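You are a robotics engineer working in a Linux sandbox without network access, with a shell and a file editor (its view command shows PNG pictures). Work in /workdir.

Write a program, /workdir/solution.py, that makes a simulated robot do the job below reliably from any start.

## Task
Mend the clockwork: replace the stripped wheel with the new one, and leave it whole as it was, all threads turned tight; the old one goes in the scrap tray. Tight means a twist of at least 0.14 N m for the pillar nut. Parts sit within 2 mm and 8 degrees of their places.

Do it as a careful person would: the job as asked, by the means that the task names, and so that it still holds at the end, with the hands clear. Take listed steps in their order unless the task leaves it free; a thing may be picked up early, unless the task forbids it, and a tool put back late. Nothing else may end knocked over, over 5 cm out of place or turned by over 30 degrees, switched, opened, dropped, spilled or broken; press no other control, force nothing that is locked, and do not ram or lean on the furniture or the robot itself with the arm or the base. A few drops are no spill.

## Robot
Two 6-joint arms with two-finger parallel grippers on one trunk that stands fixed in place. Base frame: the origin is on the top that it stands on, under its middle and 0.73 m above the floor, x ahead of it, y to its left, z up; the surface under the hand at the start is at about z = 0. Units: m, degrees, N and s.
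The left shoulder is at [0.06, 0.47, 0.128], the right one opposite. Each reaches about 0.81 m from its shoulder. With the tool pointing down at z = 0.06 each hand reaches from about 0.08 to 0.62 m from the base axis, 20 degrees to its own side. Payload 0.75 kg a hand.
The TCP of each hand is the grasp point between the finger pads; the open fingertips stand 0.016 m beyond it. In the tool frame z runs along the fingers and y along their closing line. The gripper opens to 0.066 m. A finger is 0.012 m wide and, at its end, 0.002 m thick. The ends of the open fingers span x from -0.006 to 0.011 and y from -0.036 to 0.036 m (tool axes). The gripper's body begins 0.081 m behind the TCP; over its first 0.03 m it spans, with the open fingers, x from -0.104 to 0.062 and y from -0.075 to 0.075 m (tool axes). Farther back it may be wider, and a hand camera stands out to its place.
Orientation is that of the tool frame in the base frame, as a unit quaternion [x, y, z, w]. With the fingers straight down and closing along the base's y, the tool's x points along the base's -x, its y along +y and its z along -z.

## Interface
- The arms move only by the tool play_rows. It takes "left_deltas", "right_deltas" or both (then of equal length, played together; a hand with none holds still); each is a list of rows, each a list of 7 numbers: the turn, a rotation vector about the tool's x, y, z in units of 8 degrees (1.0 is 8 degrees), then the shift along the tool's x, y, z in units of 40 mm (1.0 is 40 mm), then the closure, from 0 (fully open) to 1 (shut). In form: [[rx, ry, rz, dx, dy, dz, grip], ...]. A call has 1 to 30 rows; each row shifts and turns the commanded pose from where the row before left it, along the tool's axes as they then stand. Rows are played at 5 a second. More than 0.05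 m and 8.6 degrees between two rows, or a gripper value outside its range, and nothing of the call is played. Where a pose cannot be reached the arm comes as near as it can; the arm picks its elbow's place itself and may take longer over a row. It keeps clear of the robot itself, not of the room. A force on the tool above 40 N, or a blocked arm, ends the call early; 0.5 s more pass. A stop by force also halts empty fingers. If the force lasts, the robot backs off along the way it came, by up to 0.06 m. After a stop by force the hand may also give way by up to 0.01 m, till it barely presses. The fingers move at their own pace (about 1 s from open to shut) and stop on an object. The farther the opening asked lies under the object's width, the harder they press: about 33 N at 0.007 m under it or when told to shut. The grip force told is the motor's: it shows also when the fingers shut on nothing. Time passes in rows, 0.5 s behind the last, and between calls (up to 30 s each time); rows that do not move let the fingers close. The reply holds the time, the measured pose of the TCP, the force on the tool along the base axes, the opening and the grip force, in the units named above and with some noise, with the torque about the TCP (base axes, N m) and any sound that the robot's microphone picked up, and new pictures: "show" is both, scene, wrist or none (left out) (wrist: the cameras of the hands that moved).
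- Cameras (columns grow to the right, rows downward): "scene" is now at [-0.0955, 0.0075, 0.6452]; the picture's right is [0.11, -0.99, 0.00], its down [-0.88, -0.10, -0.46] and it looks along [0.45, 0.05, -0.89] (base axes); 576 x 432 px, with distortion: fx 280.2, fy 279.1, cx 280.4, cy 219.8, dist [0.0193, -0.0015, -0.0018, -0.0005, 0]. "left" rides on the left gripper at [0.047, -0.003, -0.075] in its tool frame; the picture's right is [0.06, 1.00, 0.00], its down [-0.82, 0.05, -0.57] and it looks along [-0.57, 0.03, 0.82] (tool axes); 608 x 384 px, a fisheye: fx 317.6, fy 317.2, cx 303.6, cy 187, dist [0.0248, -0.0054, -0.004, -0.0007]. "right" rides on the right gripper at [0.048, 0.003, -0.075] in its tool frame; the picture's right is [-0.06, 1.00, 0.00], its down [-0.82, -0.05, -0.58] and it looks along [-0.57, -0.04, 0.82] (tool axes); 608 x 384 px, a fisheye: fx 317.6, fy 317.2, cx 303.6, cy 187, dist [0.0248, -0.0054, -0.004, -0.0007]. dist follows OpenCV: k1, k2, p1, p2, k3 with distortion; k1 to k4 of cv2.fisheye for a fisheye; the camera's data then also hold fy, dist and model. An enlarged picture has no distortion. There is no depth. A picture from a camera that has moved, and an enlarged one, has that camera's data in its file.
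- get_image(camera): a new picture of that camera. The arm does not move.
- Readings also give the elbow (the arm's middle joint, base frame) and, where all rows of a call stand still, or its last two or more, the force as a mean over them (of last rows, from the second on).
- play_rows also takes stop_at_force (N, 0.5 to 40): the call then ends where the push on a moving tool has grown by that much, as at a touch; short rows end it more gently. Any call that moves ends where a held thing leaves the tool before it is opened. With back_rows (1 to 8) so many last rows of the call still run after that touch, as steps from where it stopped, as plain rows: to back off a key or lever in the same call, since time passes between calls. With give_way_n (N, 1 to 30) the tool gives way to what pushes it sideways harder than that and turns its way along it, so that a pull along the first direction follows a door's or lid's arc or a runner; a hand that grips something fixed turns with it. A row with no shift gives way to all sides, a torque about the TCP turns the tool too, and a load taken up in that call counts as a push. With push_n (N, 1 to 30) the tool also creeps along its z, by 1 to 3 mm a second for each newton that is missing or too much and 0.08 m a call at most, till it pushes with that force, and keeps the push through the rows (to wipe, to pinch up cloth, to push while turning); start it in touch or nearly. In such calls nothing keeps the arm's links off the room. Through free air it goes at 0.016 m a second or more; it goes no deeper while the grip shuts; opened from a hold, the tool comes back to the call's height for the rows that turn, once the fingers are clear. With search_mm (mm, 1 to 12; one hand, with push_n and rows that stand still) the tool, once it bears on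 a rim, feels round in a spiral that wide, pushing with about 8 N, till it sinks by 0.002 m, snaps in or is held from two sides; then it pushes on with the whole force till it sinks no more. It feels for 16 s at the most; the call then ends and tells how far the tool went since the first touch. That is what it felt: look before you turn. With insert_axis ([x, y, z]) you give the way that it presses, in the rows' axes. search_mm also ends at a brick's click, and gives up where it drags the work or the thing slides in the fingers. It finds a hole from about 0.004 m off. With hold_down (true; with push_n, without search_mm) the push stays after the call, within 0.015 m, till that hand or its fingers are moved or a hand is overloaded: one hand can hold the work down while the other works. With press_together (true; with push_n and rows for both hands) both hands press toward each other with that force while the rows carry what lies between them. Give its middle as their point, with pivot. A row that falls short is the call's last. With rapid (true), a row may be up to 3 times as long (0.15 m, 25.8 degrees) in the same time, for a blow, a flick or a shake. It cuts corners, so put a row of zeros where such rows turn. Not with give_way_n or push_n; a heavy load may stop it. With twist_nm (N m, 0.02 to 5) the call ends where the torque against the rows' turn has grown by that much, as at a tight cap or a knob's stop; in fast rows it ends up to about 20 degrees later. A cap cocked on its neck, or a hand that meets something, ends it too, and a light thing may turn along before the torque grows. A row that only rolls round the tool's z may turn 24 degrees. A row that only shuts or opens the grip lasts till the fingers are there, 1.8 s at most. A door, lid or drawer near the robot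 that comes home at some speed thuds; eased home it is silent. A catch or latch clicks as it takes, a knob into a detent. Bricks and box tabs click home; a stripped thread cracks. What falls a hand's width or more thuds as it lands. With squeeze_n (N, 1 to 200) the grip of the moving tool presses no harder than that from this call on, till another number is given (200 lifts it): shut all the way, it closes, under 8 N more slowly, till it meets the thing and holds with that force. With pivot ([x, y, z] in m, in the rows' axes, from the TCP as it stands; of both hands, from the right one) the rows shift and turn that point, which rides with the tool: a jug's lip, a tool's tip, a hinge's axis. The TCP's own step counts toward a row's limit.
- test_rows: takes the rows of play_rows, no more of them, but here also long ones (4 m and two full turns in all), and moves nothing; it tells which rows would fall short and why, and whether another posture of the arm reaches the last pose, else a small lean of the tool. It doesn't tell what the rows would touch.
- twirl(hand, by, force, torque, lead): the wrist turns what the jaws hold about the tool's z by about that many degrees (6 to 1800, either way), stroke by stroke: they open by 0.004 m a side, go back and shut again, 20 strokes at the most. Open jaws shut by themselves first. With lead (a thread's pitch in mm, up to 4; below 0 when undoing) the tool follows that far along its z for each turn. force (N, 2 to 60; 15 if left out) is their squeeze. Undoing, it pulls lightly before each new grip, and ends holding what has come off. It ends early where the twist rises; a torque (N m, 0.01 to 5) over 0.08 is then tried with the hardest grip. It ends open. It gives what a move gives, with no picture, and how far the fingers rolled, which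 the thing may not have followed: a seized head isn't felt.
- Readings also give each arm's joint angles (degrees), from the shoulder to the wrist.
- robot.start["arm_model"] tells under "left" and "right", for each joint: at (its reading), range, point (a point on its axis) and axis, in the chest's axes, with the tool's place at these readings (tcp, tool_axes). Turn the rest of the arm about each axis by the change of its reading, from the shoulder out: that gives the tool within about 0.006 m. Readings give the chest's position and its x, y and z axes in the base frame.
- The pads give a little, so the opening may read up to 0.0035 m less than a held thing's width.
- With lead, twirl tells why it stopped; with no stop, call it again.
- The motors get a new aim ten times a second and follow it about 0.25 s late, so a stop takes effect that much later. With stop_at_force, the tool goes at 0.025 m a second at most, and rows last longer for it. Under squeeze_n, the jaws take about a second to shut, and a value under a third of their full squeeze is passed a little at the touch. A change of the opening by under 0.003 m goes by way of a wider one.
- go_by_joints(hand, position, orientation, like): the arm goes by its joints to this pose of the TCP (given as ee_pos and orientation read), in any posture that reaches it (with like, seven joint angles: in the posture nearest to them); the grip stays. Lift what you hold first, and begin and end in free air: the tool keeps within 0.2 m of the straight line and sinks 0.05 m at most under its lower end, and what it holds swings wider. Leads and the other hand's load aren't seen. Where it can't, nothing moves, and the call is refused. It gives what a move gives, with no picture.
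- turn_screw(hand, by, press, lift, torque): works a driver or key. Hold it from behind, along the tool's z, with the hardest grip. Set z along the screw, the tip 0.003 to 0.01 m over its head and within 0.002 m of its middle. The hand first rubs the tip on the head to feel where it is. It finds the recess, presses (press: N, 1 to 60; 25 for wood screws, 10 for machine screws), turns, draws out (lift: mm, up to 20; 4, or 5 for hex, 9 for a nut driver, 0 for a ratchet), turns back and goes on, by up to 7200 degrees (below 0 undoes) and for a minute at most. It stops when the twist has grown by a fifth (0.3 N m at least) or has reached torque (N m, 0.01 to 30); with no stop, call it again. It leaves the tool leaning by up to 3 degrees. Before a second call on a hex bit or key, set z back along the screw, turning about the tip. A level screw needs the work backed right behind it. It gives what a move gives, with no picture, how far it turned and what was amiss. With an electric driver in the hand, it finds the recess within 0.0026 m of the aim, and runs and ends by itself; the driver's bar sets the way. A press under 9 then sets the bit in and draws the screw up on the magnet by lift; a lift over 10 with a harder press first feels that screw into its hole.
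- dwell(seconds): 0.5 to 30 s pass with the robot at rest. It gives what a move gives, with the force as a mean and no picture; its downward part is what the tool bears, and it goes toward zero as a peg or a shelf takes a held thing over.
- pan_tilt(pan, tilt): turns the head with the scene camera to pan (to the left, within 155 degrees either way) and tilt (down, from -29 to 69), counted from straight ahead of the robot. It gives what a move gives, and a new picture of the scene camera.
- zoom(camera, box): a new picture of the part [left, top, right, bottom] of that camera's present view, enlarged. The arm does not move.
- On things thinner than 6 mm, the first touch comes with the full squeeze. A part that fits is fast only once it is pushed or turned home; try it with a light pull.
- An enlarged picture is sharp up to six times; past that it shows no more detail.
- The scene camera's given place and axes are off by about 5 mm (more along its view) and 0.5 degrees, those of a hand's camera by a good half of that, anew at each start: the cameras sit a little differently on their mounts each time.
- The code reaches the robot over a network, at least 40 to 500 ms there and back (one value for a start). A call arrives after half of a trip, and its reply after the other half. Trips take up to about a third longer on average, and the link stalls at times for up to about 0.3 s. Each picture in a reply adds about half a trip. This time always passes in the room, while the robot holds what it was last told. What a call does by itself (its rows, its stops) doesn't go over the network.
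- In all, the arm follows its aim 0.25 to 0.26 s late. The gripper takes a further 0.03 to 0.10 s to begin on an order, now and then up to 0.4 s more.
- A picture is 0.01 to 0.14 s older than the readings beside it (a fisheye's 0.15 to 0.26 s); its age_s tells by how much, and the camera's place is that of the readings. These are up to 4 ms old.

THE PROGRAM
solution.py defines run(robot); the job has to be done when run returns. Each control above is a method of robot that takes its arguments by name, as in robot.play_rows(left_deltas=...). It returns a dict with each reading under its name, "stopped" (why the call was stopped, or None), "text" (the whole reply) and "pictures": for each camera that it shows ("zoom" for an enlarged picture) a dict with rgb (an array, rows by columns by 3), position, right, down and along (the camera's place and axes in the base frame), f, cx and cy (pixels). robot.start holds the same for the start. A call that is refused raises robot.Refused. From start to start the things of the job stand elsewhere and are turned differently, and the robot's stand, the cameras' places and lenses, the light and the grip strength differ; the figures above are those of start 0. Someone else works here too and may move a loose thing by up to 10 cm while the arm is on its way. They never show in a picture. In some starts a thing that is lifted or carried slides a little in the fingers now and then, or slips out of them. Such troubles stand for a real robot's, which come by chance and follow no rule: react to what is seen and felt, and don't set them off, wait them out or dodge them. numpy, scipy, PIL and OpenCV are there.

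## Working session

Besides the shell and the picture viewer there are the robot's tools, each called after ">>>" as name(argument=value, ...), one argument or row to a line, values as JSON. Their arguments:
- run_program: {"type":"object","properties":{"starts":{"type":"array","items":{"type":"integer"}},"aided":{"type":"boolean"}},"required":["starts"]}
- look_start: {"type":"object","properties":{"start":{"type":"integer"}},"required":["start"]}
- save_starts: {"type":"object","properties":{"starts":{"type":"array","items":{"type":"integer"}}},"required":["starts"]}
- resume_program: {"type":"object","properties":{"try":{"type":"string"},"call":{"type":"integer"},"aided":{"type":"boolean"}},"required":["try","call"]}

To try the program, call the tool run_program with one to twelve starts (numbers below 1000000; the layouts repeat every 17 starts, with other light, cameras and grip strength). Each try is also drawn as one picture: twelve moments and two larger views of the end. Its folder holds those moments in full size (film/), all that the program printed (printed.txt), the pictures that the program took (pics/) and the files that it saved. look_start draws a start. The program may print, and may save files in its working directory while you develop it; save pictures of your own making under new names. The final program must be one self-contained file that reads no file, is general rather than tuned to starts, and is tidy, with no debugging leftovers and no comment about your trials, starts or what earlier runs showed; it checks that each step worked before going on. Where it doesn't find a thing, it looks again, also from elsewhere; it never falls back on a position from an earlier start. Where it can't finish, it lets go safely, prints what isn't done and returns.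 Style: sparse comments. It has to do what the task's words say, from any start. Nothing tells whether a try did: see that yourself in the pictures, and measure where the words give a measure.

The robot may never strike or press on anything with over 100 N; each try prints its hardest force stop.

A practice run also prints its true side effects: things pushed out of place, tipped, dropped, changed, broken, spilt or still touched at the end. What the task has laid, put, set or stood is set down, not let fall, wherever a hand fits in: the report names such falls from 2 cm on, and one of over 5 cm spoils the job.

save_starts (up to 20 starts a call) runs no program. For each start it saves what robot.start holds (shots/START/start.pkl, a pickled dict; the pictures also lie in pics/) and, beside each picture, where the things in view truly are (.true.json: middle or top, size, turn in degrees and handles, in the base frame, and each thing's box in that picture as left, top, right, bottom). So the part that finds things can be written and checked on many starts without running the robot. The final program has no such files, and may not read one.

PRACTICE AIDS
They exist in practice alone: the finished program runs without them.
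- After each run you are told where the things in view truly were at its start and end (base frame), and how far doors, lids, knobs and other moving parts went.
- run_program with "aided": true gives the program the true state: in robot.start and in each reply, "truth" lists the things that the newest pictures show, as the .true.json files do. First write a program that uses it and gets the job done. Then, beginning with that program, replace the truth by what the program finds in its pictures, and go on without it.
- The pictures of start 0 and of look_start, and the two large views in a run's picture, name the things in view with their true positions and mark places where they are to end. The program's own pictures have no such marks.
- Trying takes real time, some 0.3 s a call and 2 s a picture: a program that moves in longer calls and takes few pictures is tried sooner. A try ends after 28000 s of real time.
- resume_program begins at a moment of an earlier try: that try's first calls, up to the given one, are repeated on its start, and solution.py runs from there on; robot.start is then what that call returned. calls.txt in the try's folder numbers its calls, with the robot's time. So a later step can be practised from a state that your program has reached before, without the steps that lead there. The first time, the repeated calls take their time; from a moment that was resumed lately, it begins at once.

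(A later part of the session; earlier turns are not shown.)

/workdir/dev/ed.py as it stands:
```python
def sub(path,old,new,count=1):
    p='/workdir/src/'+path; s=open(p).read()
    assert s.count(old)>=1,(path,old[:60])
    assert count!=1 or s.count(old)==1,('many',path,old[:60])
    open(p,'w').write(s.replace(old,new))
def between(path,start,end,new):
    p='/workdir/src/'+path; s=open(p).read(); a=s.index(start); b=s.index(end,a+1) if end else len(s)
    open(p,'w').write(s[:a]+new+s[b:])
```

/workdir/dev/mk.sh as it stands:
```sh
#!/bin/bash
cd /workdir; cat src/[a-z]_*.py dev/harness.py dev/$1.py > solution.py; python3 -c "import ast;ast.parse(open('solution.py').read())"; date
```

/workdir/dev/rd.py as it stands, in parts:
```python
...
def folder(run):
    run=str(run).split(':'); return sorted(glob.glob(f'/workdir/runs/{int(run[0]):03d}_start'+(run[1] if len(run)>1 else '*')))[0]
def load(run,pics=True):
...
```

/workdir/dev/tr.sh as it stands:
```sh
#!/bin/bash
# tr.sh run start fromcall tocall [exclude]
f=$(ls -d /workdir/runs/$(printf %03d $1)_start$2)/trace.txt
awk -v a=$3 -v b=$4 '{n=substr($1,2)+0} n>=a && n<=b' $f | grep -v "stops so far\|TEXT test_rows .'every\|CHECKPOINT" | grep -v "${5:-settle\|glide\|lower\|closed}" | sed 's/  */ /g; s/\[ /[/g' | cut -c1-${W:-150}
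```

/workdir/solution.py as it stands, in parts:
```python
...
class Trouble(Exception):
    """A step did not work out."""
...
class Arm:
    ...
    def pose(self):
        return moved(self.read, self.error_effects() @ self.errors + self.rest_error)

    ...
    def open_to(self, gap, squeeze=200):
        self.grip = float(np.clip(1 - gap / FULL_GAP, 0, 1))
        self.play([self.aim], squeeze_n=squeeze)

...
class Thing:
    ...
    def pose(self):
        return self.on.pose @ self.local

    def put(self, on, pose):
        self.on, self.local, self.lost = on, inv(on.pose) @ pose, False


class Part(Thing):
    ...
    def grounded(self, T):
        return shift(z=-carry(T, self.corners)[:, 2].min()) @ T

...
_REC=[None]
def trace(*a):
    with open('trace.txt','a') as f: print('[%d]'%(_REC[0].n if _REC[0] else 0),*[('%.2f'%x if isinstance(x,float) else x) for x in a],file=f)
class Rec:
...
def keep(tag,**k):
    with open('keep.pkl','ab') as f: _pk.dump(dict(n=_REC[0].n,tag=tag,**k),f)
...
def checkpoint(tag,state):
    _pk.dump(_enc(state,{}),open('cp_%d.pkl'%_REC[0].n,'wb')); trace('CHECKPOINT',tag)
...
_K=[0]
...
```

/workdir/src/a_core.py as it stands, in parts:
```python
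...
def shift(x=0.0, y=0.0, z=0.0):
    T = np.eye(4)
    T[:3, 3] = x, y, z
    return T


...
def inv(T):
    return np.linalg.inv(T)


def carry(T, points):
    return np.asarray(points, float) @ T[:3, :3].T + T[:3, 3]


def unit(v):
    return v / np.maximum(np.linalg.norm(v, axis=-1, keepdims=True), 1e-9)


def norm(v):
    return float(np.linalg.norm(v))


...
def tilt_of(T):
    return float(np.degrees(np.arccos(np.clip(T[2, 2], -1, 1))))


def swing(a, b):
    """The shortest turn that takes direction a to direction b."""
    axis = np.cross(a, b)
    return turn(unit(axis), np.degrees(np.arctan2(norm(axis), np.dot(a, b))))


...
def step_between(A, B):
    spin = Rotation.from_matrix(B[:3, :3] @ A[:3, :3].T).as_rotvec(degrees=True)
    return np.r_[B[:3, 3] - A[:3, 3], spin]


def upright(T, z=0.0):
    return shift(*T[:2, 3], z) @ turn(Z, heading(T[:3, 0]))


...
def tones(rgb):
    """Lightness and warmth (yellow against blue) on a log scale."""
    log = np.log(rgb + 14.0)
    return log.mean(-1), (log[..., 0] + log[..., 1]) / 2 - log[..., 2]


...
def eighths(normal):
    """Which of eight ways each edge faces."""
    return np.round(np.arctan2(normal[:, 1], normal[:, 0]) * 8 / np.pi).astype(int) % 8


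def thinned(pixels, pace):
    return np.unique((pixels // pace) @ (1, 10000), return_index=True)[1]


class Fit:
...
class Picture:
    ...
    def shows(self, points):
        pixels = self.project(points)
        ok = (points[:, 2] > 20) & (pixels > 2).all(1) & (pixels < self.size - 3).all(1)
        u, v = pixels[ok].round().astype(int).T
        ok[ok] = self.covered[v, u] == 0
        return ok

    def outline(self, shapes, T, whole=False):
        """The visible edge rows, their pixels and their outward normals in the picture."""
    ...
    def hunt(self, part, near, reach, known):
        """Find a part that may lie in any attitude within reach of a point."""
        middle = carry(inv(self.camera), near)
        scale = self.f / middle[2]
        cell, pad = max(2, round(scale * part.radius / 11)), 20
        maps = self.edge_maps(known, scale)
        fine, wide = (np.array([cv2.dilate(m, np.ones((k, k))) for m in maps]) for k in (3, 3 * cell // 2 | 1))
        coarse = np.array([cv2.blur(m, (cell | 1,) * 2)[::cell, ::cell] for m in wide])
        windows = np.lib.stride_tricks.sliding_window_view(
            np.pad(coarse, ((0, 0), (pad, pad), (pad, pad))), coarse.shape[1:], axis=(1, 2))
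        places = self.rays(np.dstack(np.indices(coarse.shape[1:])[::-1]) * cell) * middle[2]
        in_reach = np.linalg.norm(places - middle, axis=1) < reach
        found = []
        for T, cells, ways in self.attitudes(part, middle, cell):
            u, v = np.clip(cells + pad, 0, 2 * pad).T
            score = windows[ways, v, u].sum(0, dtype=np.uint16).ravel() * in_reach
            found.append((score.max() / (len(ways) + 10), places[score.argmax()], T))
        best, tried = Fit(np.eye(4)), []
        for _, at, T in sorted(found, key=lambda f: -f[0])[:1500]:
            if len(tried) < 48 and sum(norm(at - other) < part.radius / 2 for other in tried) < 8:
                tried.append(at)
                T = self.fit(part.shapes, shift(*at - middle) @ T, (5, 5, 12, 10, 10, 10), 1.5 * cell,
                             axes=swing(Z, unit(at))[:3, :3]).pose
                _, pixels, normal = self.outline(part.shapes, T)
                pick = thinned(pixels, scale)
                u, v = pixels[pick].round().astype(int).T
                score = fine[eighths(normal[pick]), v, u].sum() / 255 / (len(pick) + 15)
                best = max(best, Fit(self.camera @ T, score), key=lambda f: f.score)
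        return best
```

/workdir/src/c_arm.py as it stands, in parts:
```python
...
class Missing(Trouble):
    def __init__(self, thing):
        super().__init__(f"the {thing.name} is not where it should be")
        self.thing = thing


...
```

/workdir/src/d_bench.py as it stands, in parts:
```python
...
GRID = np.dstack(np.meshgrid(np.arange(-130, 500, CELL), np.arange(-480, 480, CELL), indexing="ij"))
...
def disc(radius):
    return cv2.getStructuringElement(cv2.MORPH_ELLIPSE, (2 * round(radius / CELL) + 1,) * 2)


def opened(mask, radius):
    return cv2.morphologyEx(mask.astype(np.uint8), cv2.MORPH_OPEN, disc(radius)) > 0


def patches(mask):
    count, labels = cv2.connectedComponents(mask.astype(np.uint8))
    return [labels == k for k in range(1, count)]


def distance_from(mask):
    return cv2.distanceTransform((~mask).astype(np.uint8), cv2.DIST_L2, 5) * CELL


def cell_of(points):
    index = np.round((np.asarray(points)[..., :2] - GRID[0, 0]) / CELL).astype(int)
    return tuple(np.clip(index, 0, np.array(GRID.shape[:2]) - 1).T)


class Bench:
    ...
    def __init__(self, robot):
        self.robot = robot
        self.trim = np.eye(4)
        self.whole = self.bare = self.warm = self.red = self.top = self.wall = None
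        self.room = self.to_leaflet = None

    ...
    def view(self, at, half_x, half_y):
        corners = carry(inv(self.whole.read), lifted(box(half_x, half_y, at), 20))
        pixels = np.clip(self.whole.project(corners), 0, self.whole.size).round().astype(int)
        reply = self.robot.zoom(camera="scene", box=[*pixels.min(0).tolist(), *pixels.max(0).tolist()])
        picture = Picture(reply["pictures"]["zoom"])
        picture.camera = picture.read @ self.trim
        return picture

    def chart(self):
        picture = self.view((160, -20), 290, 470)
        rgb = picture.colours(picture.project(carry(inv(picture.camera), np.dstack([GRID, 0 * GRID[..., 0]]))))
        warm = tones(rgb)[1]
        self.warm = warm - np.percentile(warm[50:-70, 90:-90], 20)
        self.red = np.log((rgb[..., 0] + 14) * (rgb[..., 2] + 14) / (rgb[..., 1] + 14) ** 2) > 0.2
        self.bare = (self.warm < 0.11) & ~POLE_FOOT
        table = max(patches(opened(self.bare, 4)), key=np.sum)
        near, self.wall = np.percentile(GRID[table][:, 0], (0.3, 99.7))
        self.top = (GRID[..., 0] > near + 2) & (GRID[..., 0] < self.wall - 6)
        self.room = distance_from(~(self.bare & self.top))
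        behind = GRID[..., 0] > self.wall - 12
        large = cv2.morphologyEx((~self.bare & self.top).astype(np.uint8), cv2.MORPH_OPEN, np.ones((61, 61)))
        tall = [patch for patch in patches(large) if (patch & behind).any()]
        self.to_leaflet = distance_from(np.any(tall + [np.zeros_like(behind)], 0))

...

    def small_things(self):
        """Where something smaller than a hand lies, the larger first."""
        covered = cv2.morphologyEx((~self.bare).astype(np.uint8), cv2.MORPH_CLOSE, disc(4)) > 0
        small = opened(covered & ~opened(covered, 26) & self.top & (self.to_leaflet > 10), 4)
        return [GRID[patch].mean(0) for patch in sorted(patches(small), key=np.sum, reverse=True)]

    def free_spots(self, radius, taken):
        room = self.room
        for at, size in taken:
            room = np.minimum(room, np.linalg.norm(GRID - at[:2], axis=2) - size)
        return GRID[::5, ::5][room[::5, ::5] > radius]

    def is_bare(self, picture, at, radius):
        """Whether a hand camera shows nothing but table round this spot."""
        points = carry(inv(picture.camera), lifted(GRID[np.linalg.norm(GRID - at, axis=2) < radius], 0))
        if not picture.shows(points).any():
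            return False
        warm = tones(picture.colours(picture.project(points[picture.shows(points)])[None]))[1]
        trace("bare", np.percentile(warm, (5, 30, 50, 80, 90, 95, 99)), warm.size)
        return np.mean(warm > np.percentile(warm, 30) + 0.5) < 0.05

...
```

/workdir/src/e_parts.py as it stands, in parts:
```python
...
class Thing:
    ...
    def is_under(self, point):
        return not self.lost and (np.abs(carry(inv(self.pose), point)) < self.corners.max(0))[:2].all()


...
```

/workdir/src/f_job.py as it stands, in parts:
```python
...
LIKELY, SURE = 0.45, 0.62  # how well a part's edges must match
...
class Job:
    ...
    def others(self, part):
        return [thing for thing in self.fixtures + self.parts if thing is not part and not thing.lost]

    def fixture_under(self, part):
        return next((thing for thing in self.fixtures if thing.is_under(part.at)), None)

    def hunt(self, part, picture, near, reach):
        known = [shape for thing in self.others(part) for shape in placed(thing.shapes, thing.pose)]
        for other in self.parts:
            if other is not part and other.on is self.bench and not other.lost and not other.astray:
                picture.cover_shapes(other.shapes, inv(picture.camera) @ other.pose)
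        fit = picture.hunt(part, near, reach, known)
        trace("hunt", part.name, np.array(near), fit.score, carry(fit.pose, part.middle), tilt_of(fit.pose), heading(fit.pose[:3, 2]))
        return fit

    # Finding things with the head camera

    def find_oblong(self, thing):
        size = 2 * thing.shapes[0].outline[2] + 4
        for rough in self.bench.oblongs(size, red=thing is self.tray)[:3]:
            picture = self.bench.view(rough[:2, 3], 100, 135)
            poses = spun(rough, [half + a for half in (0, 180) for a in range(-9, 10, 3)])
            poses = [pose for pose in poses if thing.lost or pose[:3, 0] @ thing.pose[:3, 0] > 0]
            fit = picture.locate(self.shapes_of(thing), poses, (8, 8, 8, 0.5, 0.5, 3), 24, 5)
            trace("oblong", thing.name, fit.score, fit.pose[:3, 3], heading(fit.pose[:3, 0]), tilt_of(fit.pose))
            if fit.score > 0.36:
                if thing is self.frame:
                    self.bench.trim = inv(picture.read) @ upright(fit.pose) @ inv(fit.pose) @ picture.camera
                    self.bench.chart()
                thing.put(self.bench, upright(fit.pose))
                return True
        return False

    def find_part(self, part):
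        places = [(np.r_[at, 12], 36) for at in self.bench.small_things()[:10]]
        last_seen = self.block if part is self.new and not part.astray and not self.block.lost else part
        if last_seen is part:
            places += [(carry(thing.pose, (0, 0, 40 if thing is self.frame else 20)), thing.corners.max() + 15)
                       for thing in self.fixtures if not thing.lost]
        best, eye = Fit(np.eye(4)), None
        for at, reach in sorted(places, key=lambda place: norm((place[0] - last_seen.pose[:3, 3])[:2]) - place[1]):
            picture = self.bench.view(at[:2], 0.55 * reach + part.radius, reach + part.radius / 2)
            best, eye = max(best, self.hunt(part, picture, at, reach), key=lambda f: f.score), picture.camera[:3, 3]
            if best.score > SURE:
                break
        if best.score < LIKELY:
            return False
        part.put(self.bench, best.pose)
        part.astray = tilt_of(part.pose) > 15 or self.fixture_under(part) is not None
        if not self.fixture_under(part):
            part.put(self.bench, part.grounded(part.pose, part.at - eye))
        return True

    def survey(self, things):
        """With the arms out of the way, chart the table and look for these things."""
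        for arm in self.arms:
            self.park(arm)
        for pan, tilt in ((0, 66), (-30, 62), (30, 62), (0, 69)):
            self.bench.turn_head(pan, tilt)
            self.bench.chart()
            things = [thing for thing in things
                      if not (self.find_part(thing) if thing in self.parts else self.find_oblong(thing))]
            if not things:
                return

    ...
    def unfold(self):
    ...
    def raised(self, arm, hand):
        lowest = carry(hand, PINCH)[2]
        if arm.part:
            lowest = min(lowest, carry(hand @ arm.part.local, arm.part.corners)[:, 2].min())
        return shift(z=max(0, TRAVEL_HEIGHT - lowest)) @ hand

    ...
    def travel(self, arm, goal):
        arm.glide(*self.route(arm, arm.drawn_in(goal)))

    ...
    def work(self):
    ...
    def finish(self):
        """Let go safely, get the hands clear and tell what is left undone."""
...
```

View /workdir/pics/a.png

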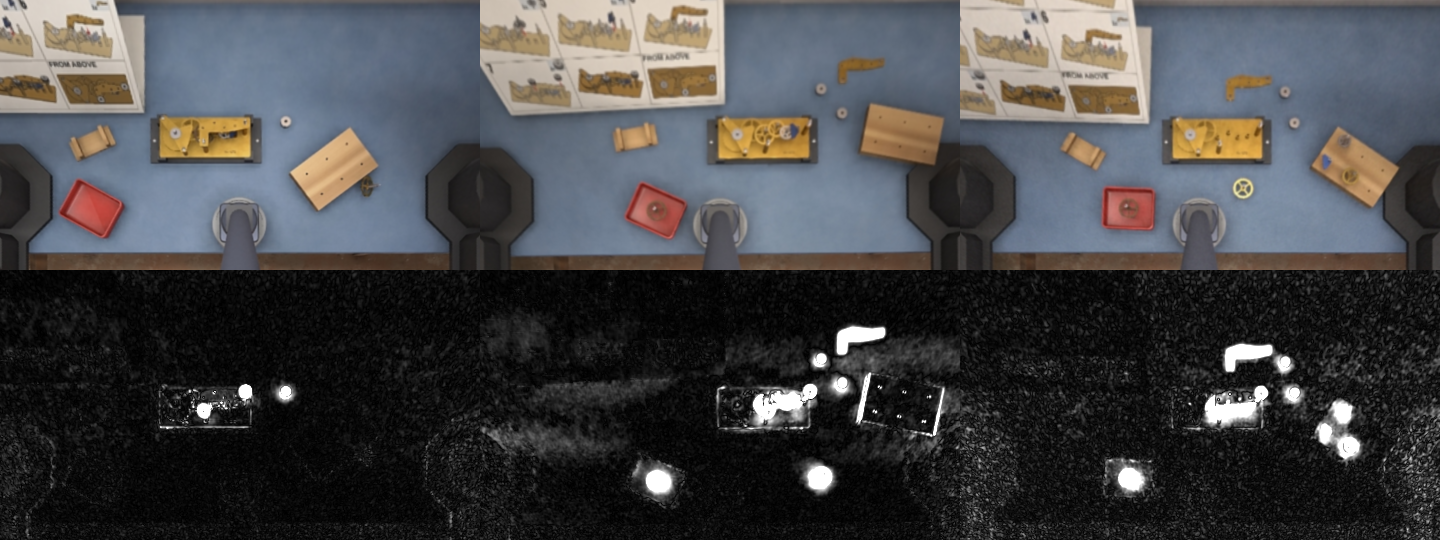

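```bash
cd /workdir/dev; python3 - <<'E'
from ed import *
between('a_core.py','        best, tried = Fit',None,'''        starts = []
        for _, at, T in sorted(found, key=lambda f: -f[0])[:1500]:
            turns = [norm(step_between(T, U)[3:]) for spot, U in starts if norm(at - spot) < part.radius / 2]
            if len(turns) < 16 and min(turns, default=180) > 20:
                starts.append((at, T))
            if len(starts) == 48:
                break
        poses = [self.fit(part.shapes, shift(*at - middle) @ T, (5, 5, 12, 10, 10, 10), 1.5 * cell,
                          axes=swing(Z, unit(at))[:3, :3]).pose for at, T in starts]
        return [Fit(self.camera @ T, self.match(part, T, fine, scale)) for T in poses]

    def match(self, part, T, maps, scale):
        """The share of the part's outline that lies on the edges of the maps."""
        _, pixels, normal = self.outline(part.shapes, T, whole=True)
        pick = thinned(pixels, scale)
        u, v = np.clip(pixels[pick].round(), 0, self.size - 1).astype(int).T
        return maps[eighths(normal[pick]), v, u].sum() / 255 / (len(pick) + 15)
''')
B='d_bench.py'
sub(B,'self.room = self.to_leaflet = None','self.room = self.to_leaflet = self.at_first = self.changed = None')
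sub(B,'''        warm = tones(rgb)[1]
        self.warm''','''        self.at_first = rgb if self.at_first is None else self.at_first
        self.changed = opened(np.linalg.norm(np.log((rgb + 14) / (self.at_first + 14)), axis=2) > 0.15, 4)
        warm = tones(rgb)[1]
        self.warm''')
between(B,'    def small_things','    def free_spots','''    def small_things(self):
        """Where something smaller than a hand lies."""
        covered = cv2.morphologyEx((~self.bare).astype(np.uint8), cv2.MORPH_CLOSE, disc(4)) > 0
        return opened(covered & ~opened(covered, 26) & self.top & (self.to_leaflet > 10), 4)

    def seen_at(self, point, z):
        """The point at this height on the head camera's line of sight through another."""
        ray = point - self.whole.read[:3, 3]
        return point + ray * (z - point[2]) / ray[2]

    def view_of(self, patch):
        """A picture of a patch of the chart, with all else blanked out."""
        low, high = GRID[patch].min(0), GRID[patch].max(0)
        picture = self.view(self.seen_at(np.r_[(low + high) / 2, 0], 20)[:2], *np.maximum((high - low) / 2, (50, 70)))
        rays = picture.rays(np.dstack(np.indices(picture.covered.shape)[::-1])) @ picture.camera[:3, :3].T
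        on_table = picture.camera[:3, 3] - rays * picture.camera[2, 3] / rays[:, 2:]
        picture.covered[:] = ~patch[cell_of(on_table)].reshape(picture.covered.shape)
        return picture

''')
F='f_job.py'
sub(F,'''                if thing is self.frame:
                    self.bench.trim = inv(picture.read) @ upright(fit.pose) @ inv(fit.pose) @ picture.camera
''','''                if thing is self.frame and thing.lost:
                    self.bench.trim = inv(picture.read) @ upright(fit.pose) @ inv(fit.pose) @ picture.camera
                    self.bench.at_first = None
''')
between(F,'    def find_part','    def survey','''    def find_part(self, part):
        bench = self.bench
        last = bench.seen_at(self.frame.pose[:3, 3] if part.local is None else part.at, 0)[:2]
        likely = bench.changed & bench.top | bench.small_things() & (part is self.new)
        if part.local is not None:
            likely |= np.linalg.norm(GRID - last, axis=2) < part.radius
        best = Fit(np.eye(4))
        for patch in sorted(patches(distance_from(likely) < 7), key=lambda p: norm(GRID[p].mean(0) - last))[:12]:
            middle = np.r_[GRID[patch].mean(0), 0]
            height = 40 if self.frame.is_under(bench.seen_at(middle, 40)) else 12
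            reach = np.linalg.norm(GRID[patch] - middle[:2], axis=1).max()
            fit = self.hunt(part, bench.view_of(patch), bench.seen_at(middle, height), reach)
            best = max(best, fit, key=lambda f: f.score)
            if best.score > SURE:
                break
        if best.score < LIKELY:
            return False
        part.put(bench, best.pose)
        part.astray = tilt_of(part.pose) > 15 or self.fixture_under(part) is not None
        if not self.fixture_under(part):
            part.put(bench, part.grounded(part.pose, bench.seen_at(part.at, 100) - part.at))
        return True

''')
sub(F,'fit = picture.hunt(part, near, reach, known)','fit = self.pick(part, picture, near, reach, known)')
sub(F,'''    # Finding things with''','''    def pick(self, part, picture, near, reach, known):
        return max(picture.hunt(part, near, reach, known), key=lambda f: f.score)

    # Finding things with''')
sub(F,'''                      if not (self.find_part(thing) if thing in self.parts else self.find_oblong(thing))]''','''                      if not (self.find_oblong(thing) if thing in self.fixtures
                              else not self.frame.lost and self.find_part(thing))]''')
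E
cat > e21.py <<'E'
def true_of(j,part):
    key={'near nut':'pillar nut','far nut':'pillar nut','bridge':'train bridge','anchor':'blue anchor'}.get(part.name,part.name)
    ts=[t for t in _REC[0].truth or [] if t['name']==key and 'centre' in t]
    if 'nut' in key:
        other=[n for n in j.nuts if n is not part][0]
        ts=sorted(ts,key=lambda t:-norm(np.array(t['centre'])*1e3-other.at))
        ts=[t for t in ts if norm(np.array(t['centre'])*1e3-other.at)>10]
    return ts[0] if ts else None
ASSIST=True
class Dev(Job):
    def pick(s,part,picture,near,reach,known):
        t=true_of(s,part)
        keep('hunt',part=part.name,near=np.array(near),reach=reach,camera=picture.camera,covered=np.packbits(picture.covered>0),known=[(x.name,x.pose) for x in s.others(part)],true=t,believed=None if part.local is None else part.pose)
        if not ASSIST: return Job.pick(s,part,picture,near,reach,known)
        if t is None: return Fit(np.eye(4))
        c=np.array(t['centre'])*1e3; trace('   true',c,t['tilt'])
        if not picture.shows(carry(inv(picture.camera),[c]))[0]: return Fit(np.eye(4))
        fold=lambda a:min(a,180-a) if 'nut' in part.name else a
        f=max(picture.hunt(part,c,12,known),key=lambda f:f.score-abs(fold(tilt_of(f.pose))-fold(t['tilt']))/100)
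        trace('   assisted',f.score)
        return Fit(f.pose,0.9)
    def drop(s,part):
        arm=part.on; rng=s.rng; s.dropped.append(part.name); s.tries=0
        if rng.random()<0.5: to=shift(*rng.normal(0,9,2),rng.uniform(0,10))@arm.pose
        else:
            goal=s.tray if part is s.old else s.block
            to=s.raised(arm,shift(*(goal.pose-arm.pose)[:2,3]*rng.uniform(.15,1.05))@arm.pose)
        s.travel(arm,to); trace('=== DROP',part.name,part.at,carry(inv(s.frame.pose),part.at))
        arm.open_to(arm.gap+9); arm.open_to(0)
        raise Trouble('dropped')
    def next_step(s):
        step=Job.next_step(s)
        if step is None: return None
        action,part=step
        if _REC[0].n>LIMIT: return None
        if action==s.put_away and part.name not in s.dropped: return s.drop,part
        if action==s.put_back and part is s.new and part.name not in s.dropped: return s.take,part
        bad=[p for p in s.parts if p.lost or p.astray]
        s.tries+=bool(bad)
        if bad and s.tries>4:
            trace('=== GIVEN UP',bad[0].name); p=bad[0]; s.parts.remove(p)
            if p in s.stack: s.stack.remove(p)
            if p is s.old: p.on=s.tray
            p.lost=False
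            return s.next_step()
        return step
LIMIT=1050
def trace_step(j,action,part):
    rng=j.rng; j.rng=None; checkpoint('',j); j.rng=rng; trace('=== STEP',_K[0],action.__name__,part.name); _K[0]+=1
def run(robot):
    rec=Rec(robot); j=Dev(rec); j.dropped=[]; j.tries=0; j.rng=np.random.default_rng(int(abs(robot.start['left_ee_pos'][0])*1e5))
    j.unfold()
    for _ in range(3):
        try: j.work(); break
        except Trouble: pass
    j.finish()
E
./mk.sh e21; cat > replay.py <<'E'
# replay.py run:start : feed logged replies to the program till the calls differ in kind (catches slips of the pen early)
import sys,os; from rd import *
L=load(sys.argv[1],False); os.makedirs('/tmp/rp',exist_ok=True); os.chdir('/tmp/rp'); os.system('rm -f /tmp/rp/*')
class Done(Exception): pass
class R:
    class Refused(Exception): pass
    start=L[0]['reply']; k=0
    def __getattr__(s,name):
        def call(**a):
            R.k+=1
            while L[R.k]['name']!=name:
                if name=='test_rows': R.k-=1; return dict(text='every row is in reach',stopped=None)
                if name=='play_rows' and L[R.k]['name']=='zoom' and L[R.k]['args']['camera']!='scene':
                    R.k-=1; return [e for e in L[:R.k+1] if e['name']=='play_rows'][-1]['reply']
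                R.k+=1
            if R.k>int(sys.argv[2]): raise Done()
            r=L[R.k]['reply']
            for p in r['pictures'].values(): dec(p)
            return r
        return call
for p in R.start['pictures'].values(): dec(p)
g={}; exec(open('/workdir/solution.py').read(),g)
try: g['run'](R())
except Done: pass
E
timeout 500 python3 replay.py 21:35 110; grep -v "settle\|glide\|CHECKP\|TEXT\|lower\|closed\|TRUE" /tmp/rp/trace.txt | cut -c1-150 | head -40
```

```text
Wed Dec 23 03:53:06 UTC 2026
[9] oblong frame 0.68 [186.52 -84.15 -10.39] 0.75 0.41
[11] oblong block 0.89 [ 206.29 -348.7     3.01] 34.84 0.27
[12] oblong scrap tray 0.67 [ 56.21 216.57 -13.12] -170.26 0.81
[13]    true [ 42. -95.  21.] 0
[13] hunt new wheel [ 4.38  0.09 12.  ] 0.00 [ 0.    0.   20.65] 0.00 0.00
[14]    true [ 42. -95.  21.] 0
[14]    assisted 0.80
[14] hunt new wheel [ 58.75 -95.76  12.  ] 0.90 [ 59.13 -97.13   6.68] 13.88 146.62
[14] === STEP 0 take_off far nut
[16] fix 0.75 [12.61  6.05  1.24  2.03 -1.09  2.1 ]
[17] easiest 0 [ 195.46 -156.59   77.4 ] 90.75 0.00 74.20
[20] fix 0.72 [ 0.53  0.08  0.15 -0.06 -0.16 -0.07]
[22] fix 0.70 [ 0.48  0.21 -2.17  0.47  0.23  0.11]
[64] stroke ends [-98, 230]
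[104] wound 180 17.80 -0.11 0.40 64.96 [(-90.0, 0.058), (155.0, 0.065)]
[168] wound 315 17.80 -0.11 0.40 64.96 [(-90.0, 0.058), (155.0, 0.065)]
[231] wound 315 17.80 -0.11 0.40 64.96 [(-90.0, 0.058), (155.0, 0.065)]
[294] wound 315 17.80 -0.11 0.40 64.96 [(-90.0, 0.058), (155.0, 0.065)]
[357] wound 315 17.80 -0.11 0.40 64.96 [(-90.0, 0.058), (155.0, 0.065)]
[420] wound 315 17.80 -0.11 0.40 64.96 [(-90.0, 0.058), (155.0, 0.065)]
[483] wound 315 17.80 -0.11 0.40 64.96 [(-90.0, 0.058), (155.0, 0.065)]
[546] wound 315 17.80 -0.11 0.40 64.96 [(-90.0, 0.058), (155.0, 0.065)]
[547] fix 0.52 [-1.56 -0.87  2.45 -0.09 -0.7  -0.17]
[550] held far nut 0.20 [-0.79 -0.24 -0.2  -0.1   0.38  0.47] 0.45 [ -2.39  -0.51  -3.05  -0.3  -13.29  -2.13] 17.80
[550] fix 0.53 [ 0.37  1.47 -0.55 -0.6   0.23  0.08]
[550] free by -0.55
[554] TROUBLE the far nut does not come free
```

```bash
cd /workdir/dev; python3 - <<'E'
from ed import *
F='f_job.py'
sub(F,'''        part.astray = tilt_of(part.pose) > 15 or self.fixture_under(part) is not None
        if not self.fixture_under(part):
            part.put(bench, part.grounded(part.pose, bench.seen_at(part.at, 100) - part.at))
''','''        part.astray = tilt_of(part.pose) > 20 or self.fixture_under(part) is not None
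        if not self.fixture_under(part):
            pose = part.pose if part.astray else upright(part.pose @ shift(*part.middle), part.at[2]) @ shift(*-part.middle)
            part.put(bench, part.grounded(pose, bench.seen_at(part.at, 100) - part.at))
''')
E
./mk.sh e21
```

```text
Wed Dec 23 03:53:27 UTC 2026
```

>>> run_program(
  starts=[45,37,38,39],
  aided=true,
)

```text
start 45: the program ran to its end; ended at 1645 s after 1095 calls; force stops 0; side effects: none; picture: runs/022_start45/film.png
truly, at the start (base frame, m): new wheel middle [0.077, -0.252, 0.017], turned 92.0 degrees; fourth wheel middle [0.18, 0.044, 0.04], turned -90.0 degrees; escape wheel middle [0.172, 0.026, 0.04], turned -90.0 degrees; blue anchor middle [0.173, 0.011, 0.04], turned -90.0 degrees; train bridge middle [0.163, 0.026, 0.057], turned -90.0 degrees; pillar nut middle [0.145, 0.063, 0.063], turned -90.0 degrees; pillar nut middle [0.179, -0.011, 0.063], turned -90.0 degrees; stripped wheel middle [0.171, 0.065, 0.04], turned -90.0 degrees; scrap tray top [0.035, 0.285, 0.004], turned -119.0 degrees; brass frame middle [0.171, 0.065, 0.043], turned -90.0 degrees; arbor block middle [0.11, -0.183, 0.009], turned -53.0 degrees; leaflet middle [0.321, 0.396, 0.133], turned -90.0 degrees; bridge rest middle [0.166, 0.288, 0.007], turned -66.0 degrees; scrap tray middle [0.035, 0.285, 0.011], turned -119.0 degrees
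truly, at the end (base frame, m): new wheel middle [0.064, -0.159, 0.029], turned 2.0 degrees; fourth wheel middle [0.315, -0.038, 0.021], turned -84.0 degrees; escape wheel middle [0.163, -0.203, 0.029], turned -19.0 degrees; blue anchor middle [0.251, -0.012, 0.008], turned 54.0 degrees; train bridge middle [0.234, -0.1, 0.002], turned -90.0 degrees; pillar nut middle [0.16, 0.039, 0.024], turned -172.0 degrees; pillar nut middle [0.072, 0.022, 0.005], turned -171.0 degrees; stripped wheel middle [0.171, 0.065, 0.04], turned -90.0 degrees; scrap tray top [0.035, 0.285, 0.004], turned -119.0 degrees; leaflet middle [0.321, 0.396, 0.133], turned -90.0 degrees; bridge rest middle [0.166, 0.288, 0.007], turned -66.0 degrees; scrap tray middle [0.035, 0.285, 0.011], turned -119.0 degrees; arbor block middle [0.113, -0.181, 0.009], turned -51.0 degrees; brass frame middle [0.171, 0.065, 0.043], turned -90.0 degrees
Not done: the new wheel is not fitted; the fourth wheel is not fitted; the escape wheel is not fitted; the bridge is not fitted; the far nut is not fitted; the stripped wheel is not in the scrap tray

start 37: the program ran to its end; ended at 1100 s after 745 calls; force stops 0; side effects: t fourth is still touched; picture: runs/022_start37/film.png
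truly, at the start (base frame, m): new wheel middle [0.285, -0.125, 0.021], turned 58.0 degrees; fourth wheel middle [0.18, -0.006, 0.04], turned -90.0 degrees; escape wheel middle [0.172, -0.024, 0.04], turned -90.0 degrees; blue anchor middle [0.173, -0.039, 0.04], turned -90.0 degrees; train bridge middle [0.163, -0.024, 0.057], turned -90.0 degrees; pillar nut middle [0.145, 0.013, 0.063], turned -90.0 degrees; pillar nut middle [0.179, -0.061, 0.063], turned -90.0 degrees; stripped wheel middle [0.171, 0.015, 0.04], turned -90.0 degrees; scrap tray top [0.036, 0.227, 0.004], turned -126.0 degrees; brass frame middle [0.171, 0.015, 0.043], turned -90.0 degrees; bridge rest middle [0.178, 0.19, 0.007], turned -57.0 degrees; leaflet middle [0.338, 0.396, 0.133], turned -91.0 degrees; arbor block middle [0.147, -0.212, 0.009], turned -106.0 degrees; scrap tray middle [0.036, 0.227, 0.011], turned -126.0 degrees
truly, at the end (base frame, m): 
While clearing away: the right hand cannot get there
While clearing away: the right arm was stopped: out of reach
Not done: the new wheel is not fitted; the escape wheel is not fitted; the near nut is not fitted; the stripped wheel is not in the scrap tray

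start 38: the program ran to its end; ended at 1636 s after 1075 calls; force stops 0; side effects: none; picture: runs/022_start38/film.png
truly, at the start (base frame, m): new wheel middle [0.28, -0.068, 0.021], turned 32.0 degrees; fourth wheel middle [0.18, -0.106, 0.04], turned -90.0 degrees; escape wheel middle [0.172, -0.124, 0.04], turned -90.0 degrees; blue anchor middle [0.173, -0.139, 0.04], turned -90.0 degrees; train bridge middle [0.163, -0.124, 0.057], turned -90.0 degrees; pillar nut middle [0.145, -0.087, 0.063], turned -90.0 degrees; pillar nut middle [0.179, -0.161, 0.063], turned -90.0 degrees; stripped wheel middle [0.171, -0.085, 0.04], turned -90.0 degrees; scrap tray top [0.133, 0.241, 0.004], turned -87.0 degrees; brass frame middle [0.171, -0.085, 0.043], turned -90.0 degrees; bridge rest middle [0.157, 0.074, 0.007], turned -71.0 degrees; leaflet middle [0.346, 0.264, 0.133], turned -91.0 degrees; scrap tray middle [0.133, 0.241, 0.011], turned -87.0 degrees; arbor block middle [0.146, -0.303, 0.009], turned -117.0 degrees
truly, at the end (base frame, m): new wheel middle [0.189, -0.27, 0.029], turned 149.0 degrees; fourth wheel middle [0.147, -0.249, 0.029], turned -90.0 degrees; escape wheel middle [0.307, -0.257, 0.011], turned 37.0 degrees; blue anchor middle [0.26, -0.273, 0.008], turned 23.0 degrees; train bridge middle [0.224, -0.117, 0.004], turned -108.0 degrees; pillar nut middle [0.345, -0.191, 0.005], turned 172.0 degrees; pillar nut middle [0.258, -0.212, 0.005], turned 143.0 degrees; stripped wheel middle [0.134, 0.252, 0.021], turned -70.0 degrees; scrap tray top [0.134, 0.241, 0.004], turned -87.0 degrees; arbor block middle [0.146, -0.303, 0.009], turned -117.0 degrees; leaflet middle [0.346, 0.264, 0.133], turned -91.0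 degrees; scrap tray middle [0.134, 0.241, 0.011], turned -87.0 degrees; brass frame middle [0.172, -0.086, 0.045], turned -89.0 degrees; bridge rest middle [0.157, 0.074, 0.007], turned -71.0 degrees
Not done: the new wheel is not fitted; the fourth wheel is not fitted; the near nut is not fitted; the far nut is not fitted

start 39: the program ran to its end; ended at 1635 s after 1093 calls; force stops 0; side effects: none; picture: runs/022_start39/film.png
truly, at the start (base frame, m): new wheel middle [0.052, -0.176, 0.021], turned 77.0 degrees; fourth wheel middle [0.18, -0.056, 0.04], turned -90.0 degrees; escape wheel middle [0.172, -0.074, 0.04], turned -90.0 degrees; blue anchor middle [0.173, -0.089, 0.04], turned -90.0 degrees; train bridge middle [0.163, -0.074, 0.057], turned -90.0 degrees; pillar nut middle [0.145, -0.037, 0.063], turned -90.0 degrees; pillar nut middle [0.179, -0.111, 0.063], turned -90.0 degrees; stripped wheel middle [0.171, -0.035, 0.04], turned -90.0 degrees; scrap tray top [0.05, 0.258, 0.004], turned -54.0 degrees; brass frame middle [0.171, -0.035, 0.043], turned -90.0 degrees; arbor block middle [0.179, -0.313, 0.009], turned -114.0 degrees; bridge rest middle [0.078, 0.099, 0.007], turned -72.0 degrees; leaflet middle [0.311, 0.332, 0.133], turned -89.0 degrees; scrap tray middle [0.05, 0.258, 0.011], turned -54.0 degrees
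truly, at the end (base frame, m): new wheel middle [0.052, -0.176, 0.021], turned 77.0 degrees; fourth wheel middle [0.157, -0.303, 0.029], turned 31.0 degrees; escape wheel middle [0.177, -0.259, 0.029], turned -67.0 degrees; blue anchor middle [0.293, -0.147, 0.008], turned 1.0 degrees; train bridge middle [0.239, -0.052, 0.011], turned -33.0 degrees; pillar nut middle [0.145, -0.061, 0.024], turned -117.0 degrees; pillar nut middle [0.246, -0.184, 0.005], turned -81.0 degrees; stripped wheel middle [0.17, -0.057, 0.036], turned -166.0 degrees; scrap tray top [0.05, 0.258, 0.004], turned -54.0 degrees; leaflet middle [0.311, 0.332, 0.133], turned -89.0 degrees; arbor block middle [0.179, -0.313, 0.009], turned -114.0 degrees; scrap tray middle [0.05, 0.258, 0.011], turned -54.0 degrees; bridge rest middle [0.078, 0.099, 0.007], turned -72.0 degrees; brass frame middle [0.171, -0.035, 0.043], turned -90.0 degrees
Not done: the new wheel is not fitted; the fourth wheel is not fitted; the escape wheel is not fitted; the far nut is not fitted; the stripped wheel is not in the scrap tray
```

```bash
cd /workdir; cat > dev/dr.py <<'E'
# dr.py run:start : steps, drops, where things landed, troubles
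import sys,re; from rd import *
for run in sys.argv[1:]:
    out=[];last=None
    for l in open(folder(run)+'/trace.txt'):
        l=re.sub(' +',' ',l.strip()); n=l.split()[0]
        if '=== DROP' in l: out.append('\n'+n+' DROP '+l.split('DROP ')[1].split('[')[0]+str(np.array(l.split('[')[-1][:-1].split(),float).round().astype(int)))
        elif '=== STEP' in l and ' drop ' not in l: out.append(n+' '.join(l.split()[4:6]).replace('take_off','off').replace('put_',''))
        elif 'TROUBLE' in l and 'dropped' not in l: out.append('!'+re.sub('the |right | wheel','',l.split('TROUBLE ')[1])[:48].replace('is not where it should be','missing'))
        elif 'GIVEN' in l: out.append('GIVEN UP')
        elif ' true [' in l:
            t=l.split('true ')[1].replace('.','')
            if t!=last: out.append('@'+t); last=t
    print('==',run,*out)
E
cd dev; python3 dr.py 22:45 22:37 22:38 22:39
```

```text
== 22:45 @[ 77 -252 17] 38 [17]take new 
[45] DROP new wheel [ -88 -310   57] @[ 36 -281 17] 37 [56]take new [79]away new [101]off far 
[173] DROP far nut [  1 -76  86] @[72 22 5] 180 [184]off near 
[259] DROP near nut [-12  -6  82] @[159 59 63] 1 [269]take near !near nut missing @[155 56 63] 1 [300]take near !near nut does not come free [333]off near !something is in way of hand [373]off near !something is in way of hand [396]off near !something is in way of hand [421]off near !something is in way of hand [447]off near !something is in way of hand [470]off near !something is in way of hand [492]off near !something is in way of hand [516]off near !something is in way of hand [537]off near !something is in way of hand [558]off near !near nut missing @[160 38 24] 0 [604]take near !something is in way of hand [621]take near !near nut missing GIVEN UP [637]off bridge 
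[661] DROP bridge [ -53 -207   94] @[ 119 -143 20] 0 [671]take bridge [696]away bridge [712]off anchor 
[733] DROP anchor [  1 -60  71] @[148 -14 27] 90 [743]take anchor [770]away anchor @[292 -30 63] 44 @[301 -41 8] 90 [792]take anchor @[296 -44 29] 79 [817]away anchor @[ 336 -116 8] 80 [838]take anchor [863]away anchor @[251 -12 8] 81 [881]take anchor !anchor missing GIVEN UP [904]off escape 
[927] DROP escape wheel [ 10 -31  79] @[188 25 30] 119 [937]take escape [964]away escape @[ 338 -108 11] 60 [986]take escape @[ 336 -110 36] 61 [1012]away escape @[ 155 -196 82] 1 [1050]off fourth @[315 -38 21] 0
== 22:37 @[ 285 -125 21] 0 [18]off far 
[98] DROP far nut [  5 -99  91] @[176 -84 10] 0 [108]take far !far nut missing [128]take far !something is in way of hand [145]off near 
[230] DROP near nut [-24  -8  87] @[107 -23 5] 180 [241]off bridge 
[261] DROP bridge [ -27 -158   92] @[ 145 -136 19] 22 [271]take far @[176 -84 10] 0 !something is in way of hand [305]take far !arm was stopped: stopped in row 6 (hand): held t @[175 -86 10] 0 [336]take far !something is in way of hand [373]take far !something is in way of hand GIVEN UP GIVEN UP [390]off anchor 
[416] DROP anchor [  5 -18 111] @[103 -4 8] 81 [427]take anchor !anchor missing @[104 -4 8] 90 [455]take anchor [482]away anchor @[103 -2 8] 90 [511]take anchor !anchor missing [527]take anchor !anchor missing GIVEN UP [544]off escape 
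[563] DROP escape wheel [  0 -38 107] @[172 -24 40] 1 [573]take escape [604]away escape !block missing [616]away escape !block missing [626]away escape !block missing [640]away escape !block missing !arm was stopped: out of reach !arm was stopped: out of reach !arm was stopped: out of reach !arm was stopped: out of reach !arm was stopped: out of reach !arm was stopped: out of reach !arm was stopped: out of reach !arm was stopped: out of reach !arm was stopped: out of reach !arm was stopped: out of reach !arm was stopped: out of reach !arm was stopped: out of reach !arm was stopped: out of reach !arm was stopped: out of reach !arm was stopped: out of reach !arm was stopped: out of reach !arm was stopped: out of reach !arm was stopped: out of reach !arm was stopped: out of reach !arm was stopped: out of reach !arm was stopped: out of reach !arm was stopped: out of reach !arm was stopped: out of reach !arm was stopped: out of reach !arm was stopped: out of reach !arm was stopped: out of reach !arm was stopped: out of reach !arm was stopped: out of reach !arm was stopped: out of reach !arm was stopped: out of reach
== 22:38 @[280 -68 21] 0 [16]off far 
[86] DROP far nut [ -14 -172   93] @[ 158 -257 23] 0 [97]take far [122]away far [137]off near 
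[208] DROP near nut [ -27 -188   97] @[ 144 -273 23] 0 [219]take near [243]away near [258]off bridge 
[278] DROP bridge [ -9 -37  94] @[ 209 -116 21] 33 [288]take bridge !frame missing [317]take bridge !frame missing [345]take bridge !frame missing [372]take bridge !frame missing GIVEN UP [400]off anchor 
[422] DROP anchor [ -23 -187  113] @[ 87 -93 8] 80 [436]take anchor [461]away anchor @[ 260 -273 8] 81 [480]take anchor !anchor missing [500]take anchor !anchor missing [520]take anchor !anchor missing GIVEN UP [536]off escape 
[557] DROP escape wheel [  3 -53  87] @[ 178 -151 31] 105 [567]take escape !escape missing [588]take escape !escape does not come free [626]off escape !escape missing @[ 180 -151 35] 99 [644]take escape [670]away escape @[ 307 -257 11] 60 [689]take escape !escape missing GIVEN UP [710]off fourth 
[731] DROP fourth wheel [ -5 -49  82] @[ 289 -136 14] 48 [742]take fourth [766]away fourth [787]off stripped 
[807] DROP stripped wheel [-1  2 69] [817]away stripped !stripped missing @[136 254 21] 37 [844]take stripped [869]away stripped !stripped missing @[134 252 21] 37 [897]take stripped [921]away stripped !stripped missing @[134 255 21] 37 [950]take stripped [974]away stripped [994]take new 
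[1010] DROP new wheel [ 82 -34 106] @[ 279 -129 17] 37 [1023]take new [1047]away new
== 22:39 @[ 52 -176 21] 0 [16]off far 
[87] DROP far nut [ 16 -89  90] @[ 167 -132 15] 123 [100]take far [126]away far @[ 245 -182 5] 180 [145]off near 
[225] DROP near nut [-25 -14  86] @[146 -61 24] 180 [235]take near !something is in way of hand [251]take near !something is in way of hand [267]off bridge !bridge does not come free [294]off bridge 
[314] DROP bridge [  7 -29  95] @[237 -52 12] 163 [329]take near @[146 -61 24] 180 !near nut missing [370]take near !something is in way of hand [398]take near !something is in way of hand [427]take near !something is in way of hand GIVEN UP GIVEN UP [459]off anchor 
[479] DROP anchor [   5 -255  114] @[ 226 -157 8] 90 [495]take anchor [519]away anchor @[ 325 -139 67] 53 @[ 326 -174 8] 90 [537]take anchor @[ 328 -170 36] 85 [560]away anchor @[ 312 -100 70] 53 @[ 311 -131 8] 90 [578]take anchor [600]away anchor @[ 302 -160 8] 90 [619]take anchor [641]away anchor @[ 296 -146 8] 90 GIVEN UP [658]off escape 
[679] DROP escape wheel [   2 -194  114] @[ 192 -191 11] 120 [695]take escape [716]away escape @[ 319 -145 11] 60 [733]take escape [757]away escape [779]off fourth 
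[802] DROP fourth wheel [  8 -26  71] @[162 -90 31] 123 [817]take fourth [846]away fourth !something lies on spot [862]away fourth @[ 336 -134 12] 123 [879]take fourth [903]away fourth @[ 349 -239 14] 49 [920]take fourth [944]away fourth @[ 107 -222 14] 49 [965]take fourth [987]away fourth [1011]off stripped 
[1033] DROP stripped wheel [-2 -1 74] @[168 -45 36] 37 [1048]take stripped !stripped missing
```

```bash
cd /workdir; W=190 dev/tr.sh 22 37 596 660 "settle\|lower\|closed\|TRUE [a-z ]*\(wheel\|anchor\|bridge\|nut\|tray\)\|oblong [fs]\|TEXT test" | head -48
```

```text
[598] fix 0.64 [0.26 -0.16 -0.08 -0.09 0.15 -0.17]
[601] held escape wheel 0.20 [-0.03 0.04 -0.01 0.05 0.04 1.04] 0.31 [-6.79 0.03 0.16 1.78 -11.58 -15.49] 3.50
[601] fix 0.67 [0.61 0.19 -0.03 0.05 0.19 0.09]
[601] free by 4.35
[604] held escape wheel 0.30 [-0.16 -0.15 0.09 -0.1 -0.2 1. ] 0.29 [3.83 0.04 7.08 1.5 2.61 -8.3 ] 3.50
[604] === STEP 22 put_away escape wheel
[607] easiest 2 [192.03 32.86 49.39] 69.55 11.68 38.46
[608] glide [195.65 34.66 107.48] 70.15 [0.38 -1.25 2.54 -0.23 -1.02 0.42] [1. -1. 1. 1. -1. 1.]
[609] held escape wheel 0.25 [0.12 0.01 0.02 -0.03 -0.14 -0.12] 0.35 [3.71 1.22 6.26 3.29 2.18 -18.91] 3.50
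[609] see block 0.27 [8.09 -5.22 -1.25 -0.01 -0.18 -0.3 ] [174.66 24.1 -1.25] 0.18 -0.24
[609] TROUBLE the block is not where it should be
[609] TRUE arbor block [147. -212. 9.] [0. 18.] -106.00 0
[611] glide [125.62 -290.77 318.99] 70.55 [0.35 0.62 -0.98 -0.33 0.58 0.32] [-1. -1. -1. -1. 1. -1.]
[615] oblong block 0.45 [167. 29.69 -13.4 ] 0.09 2.18
[616] === STEP 23 put_away escape wheel
[617] easiest 1 [148.27 82.26 55.06] 50.36 9.55 48.44
[618] glide [149.9 58.64 111.9 ] 49.96 [0.3 -1.07 2.36 -0.01 -1.45 0.18] [1. 1. -1. -1. -1. -1.]
[619] held escape wheel 0.13 [0.1 0. 0.02 -0.02 -0.23 0.13] 0.23 [-5.44 -0.1 -0.83 -2.3 -8.93 7.61] 3.50
[619] true [172. -24. 40.] 1
[619] assisted 0.10
[619] hunt escape wheel [146.14 55.39 85.19] 0.90 [168.81 -34.15 29.28] 17.19 171.75
[619] see block 0.27 [8.33 -8.82 -0.1 0.14 0.09 -0.17] [175.32 20.87 -0.1 ] 0.17 -0.08
[619] TROUBLE the block is not where it should be
[619] TRUE arbor block [147. -212. 9.] [0. 18.] -106.00 0
[621] glide [121.25 -287.58 320.48] 70.04 [-0.11 0.58 -0.64 -0.47 0.93 -0.46] [-1. -1. 1. -1. 1. -1.]
[625] oblong block 0.45 [170.93 -5.28 -21.86] -0.26 0.79
[626] === STEP 24 put_away escape wheel
[627] easiest 5 [120.42 -102.98 117.05] 176.83 23.86 32.24
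[628] glide [124.94 -105.87 174.36] 175.14 [0.31 0.47 0.27 0.09 0.18 -0.13] [1. 1. 1. 1. -1. 1.]
[629] held escape wheel 0.01 [-0.93 -0.01 -0.03 -0.01 0.28 1.04] 0.08 [-11.51 -1.47 3.87 -6.03 -10.98 14.08] 3.50
[629] true [172. -24. 40.] 1
[629] assisted 0.15
[629] hunt escape wheel [193.95 -58.52 78.41] 0.90 [172.68 -7.38 24.89] 9.23 -106.84
[629] see block 0.35 [-10.04 3.52 -0.04 -0.02 0. -0.05] [160.89 -1.75 -0.04] 0.02 -0.31
[633] held escape wheel 0.00 [0. 0. 0. -0. -0. 0.] 0.00 [-26.24 0. -5.35 -0. -12. 0. ] 3.50
[633] true [172. -24. 40.] 1
[633] hunt escape wheel [184.69 -50.88 46.44] 0.00 [0. 0. 20.65] 0.00 0.00
[633] see block 0.00 [0. -0. 0. -0. 0. 0.] [160.89 -1.75 -0.04] 0.02 -0.31
[633] TROUBLE the block is not where it should be
[633] TRUE arbor block [147. -212. 9.] [0. 18.] -106.00 0
[635] glide [127.72 -289.49 322.68] 71.87 [0.68 0.64 -0.69 -0.26 0.7 1.06] [-1. -1. 1. -1. -1. 1.]
[639] oblong block 0.45 [166.89 29.65 -13.16] 0.10 2.22
[640] === STEP 25 put_away escape wheel
[642] easiest 4 [147.82 -90.92 193.54] 173.66 29.00 23.03
[643] glide [150. -89.51 246.5 ] 173.28 [0.14 -0.66 0.32 -0.1 0.15 -0.05] [1. -1. 1. 1. -1. 1.]
[644] held escape wheel 0.04 [-0.86 -0.04 -0.09 -0.02 0.24 1.48] 0.24 [-21.01 0.84 -0.47 -3.15 -11.82 3.68] 3.50
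[644] true [172. -24. 40.] 1
[644] assisted 0.07
```

```bash
cd /workdir; W=150 dev/tr.sh 22 38 807 994 "settle\|lower\|closed\|TRUE\|oblong\|TEXT test\|glide" | grep "filled\|set down\|STEP\|TROUBLE\|held"
```

```text
[809] TROUBLE dropped
[817] === STEP 35 put_away stripped wheel
[820] held stripped wheel 0.15 [-0.31 0.11 -0.1 0.04 0.05 -1.15] 0.60 [1.56 -0.11 14.4 -0.04 0.13 0.23] 1.40
[829] set down stripped wheel [135.02 244.11 5. ]
[835] filled 0.00
[835] TROUBLE the stripped wheel is not where it should be
[844] === STEP 36 take stripped wheel
[869] held stripped wheel 0.74 [-0.78 -0.06 -0.13 -0.17 -0.07 2.01] 0.74 [-0.78 -0.04 -0.2 -0.25 -0.14 2. ] 3.60
[869] === STEP 37 put_away stripped wheel
[872] held stripped wheel 0.75 [0.1 -0.02 -0.07 -0.06 -0.11 0.08] 0.76 [0.13 0. -0.26 -0.1 -0.2 0.03] 3.60
[882] set down stripped wheel [135. 239.35 2.38]
[888] filled 0.01
[888] TROUBLE the stripped wheel is not where it should be
[897] === STEP 38 take stripped wheel
[921] held stripped wheel 0.63 [-1.07 0.15 -0.15 0.19 -0.03 -3.1 ] 0.64 [-1.1 0.13 -0.17 0.28 -0.14 -3.11] 3.60
[921] === STEP 39 put_away stripped wheel
[924] held stripped wheel 0.69 [0.14 -0.03 0.06 0.07 0.02 -0.2 ] 0.69 [0.05 -0.05 -0.01 0.14 -0.29 -0.18] 3.60
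[935] set down stripped wheel [134.96 243.09 2.7 ]
[941] filled 0.01
[941] TROUBLE the stripped wheel is not where it should be
[950] === STEP 40 take stripped wheel
[974] held stripped wheel 0.64 [-0.03 0.12 -0. 0.11 -0.03 -1.92] 0.64 [-0.06 0.17 0.09 -0.01 -0.05 -2.08] 3.60
[974] === STEP 41 put_away stripped wheel
[977] held stripped wheel 0.72 [0.08 0.01 0.02 0. -0.12 -0.14] 0.72 [-0.97 0.03 0.35 -0.23 -3.53 -0.03] 3.60
[988] set down stripped wheel [135.22 239.76 2.46]
[994] filled 0.01
[994] === STEP 42 take new wheel
```

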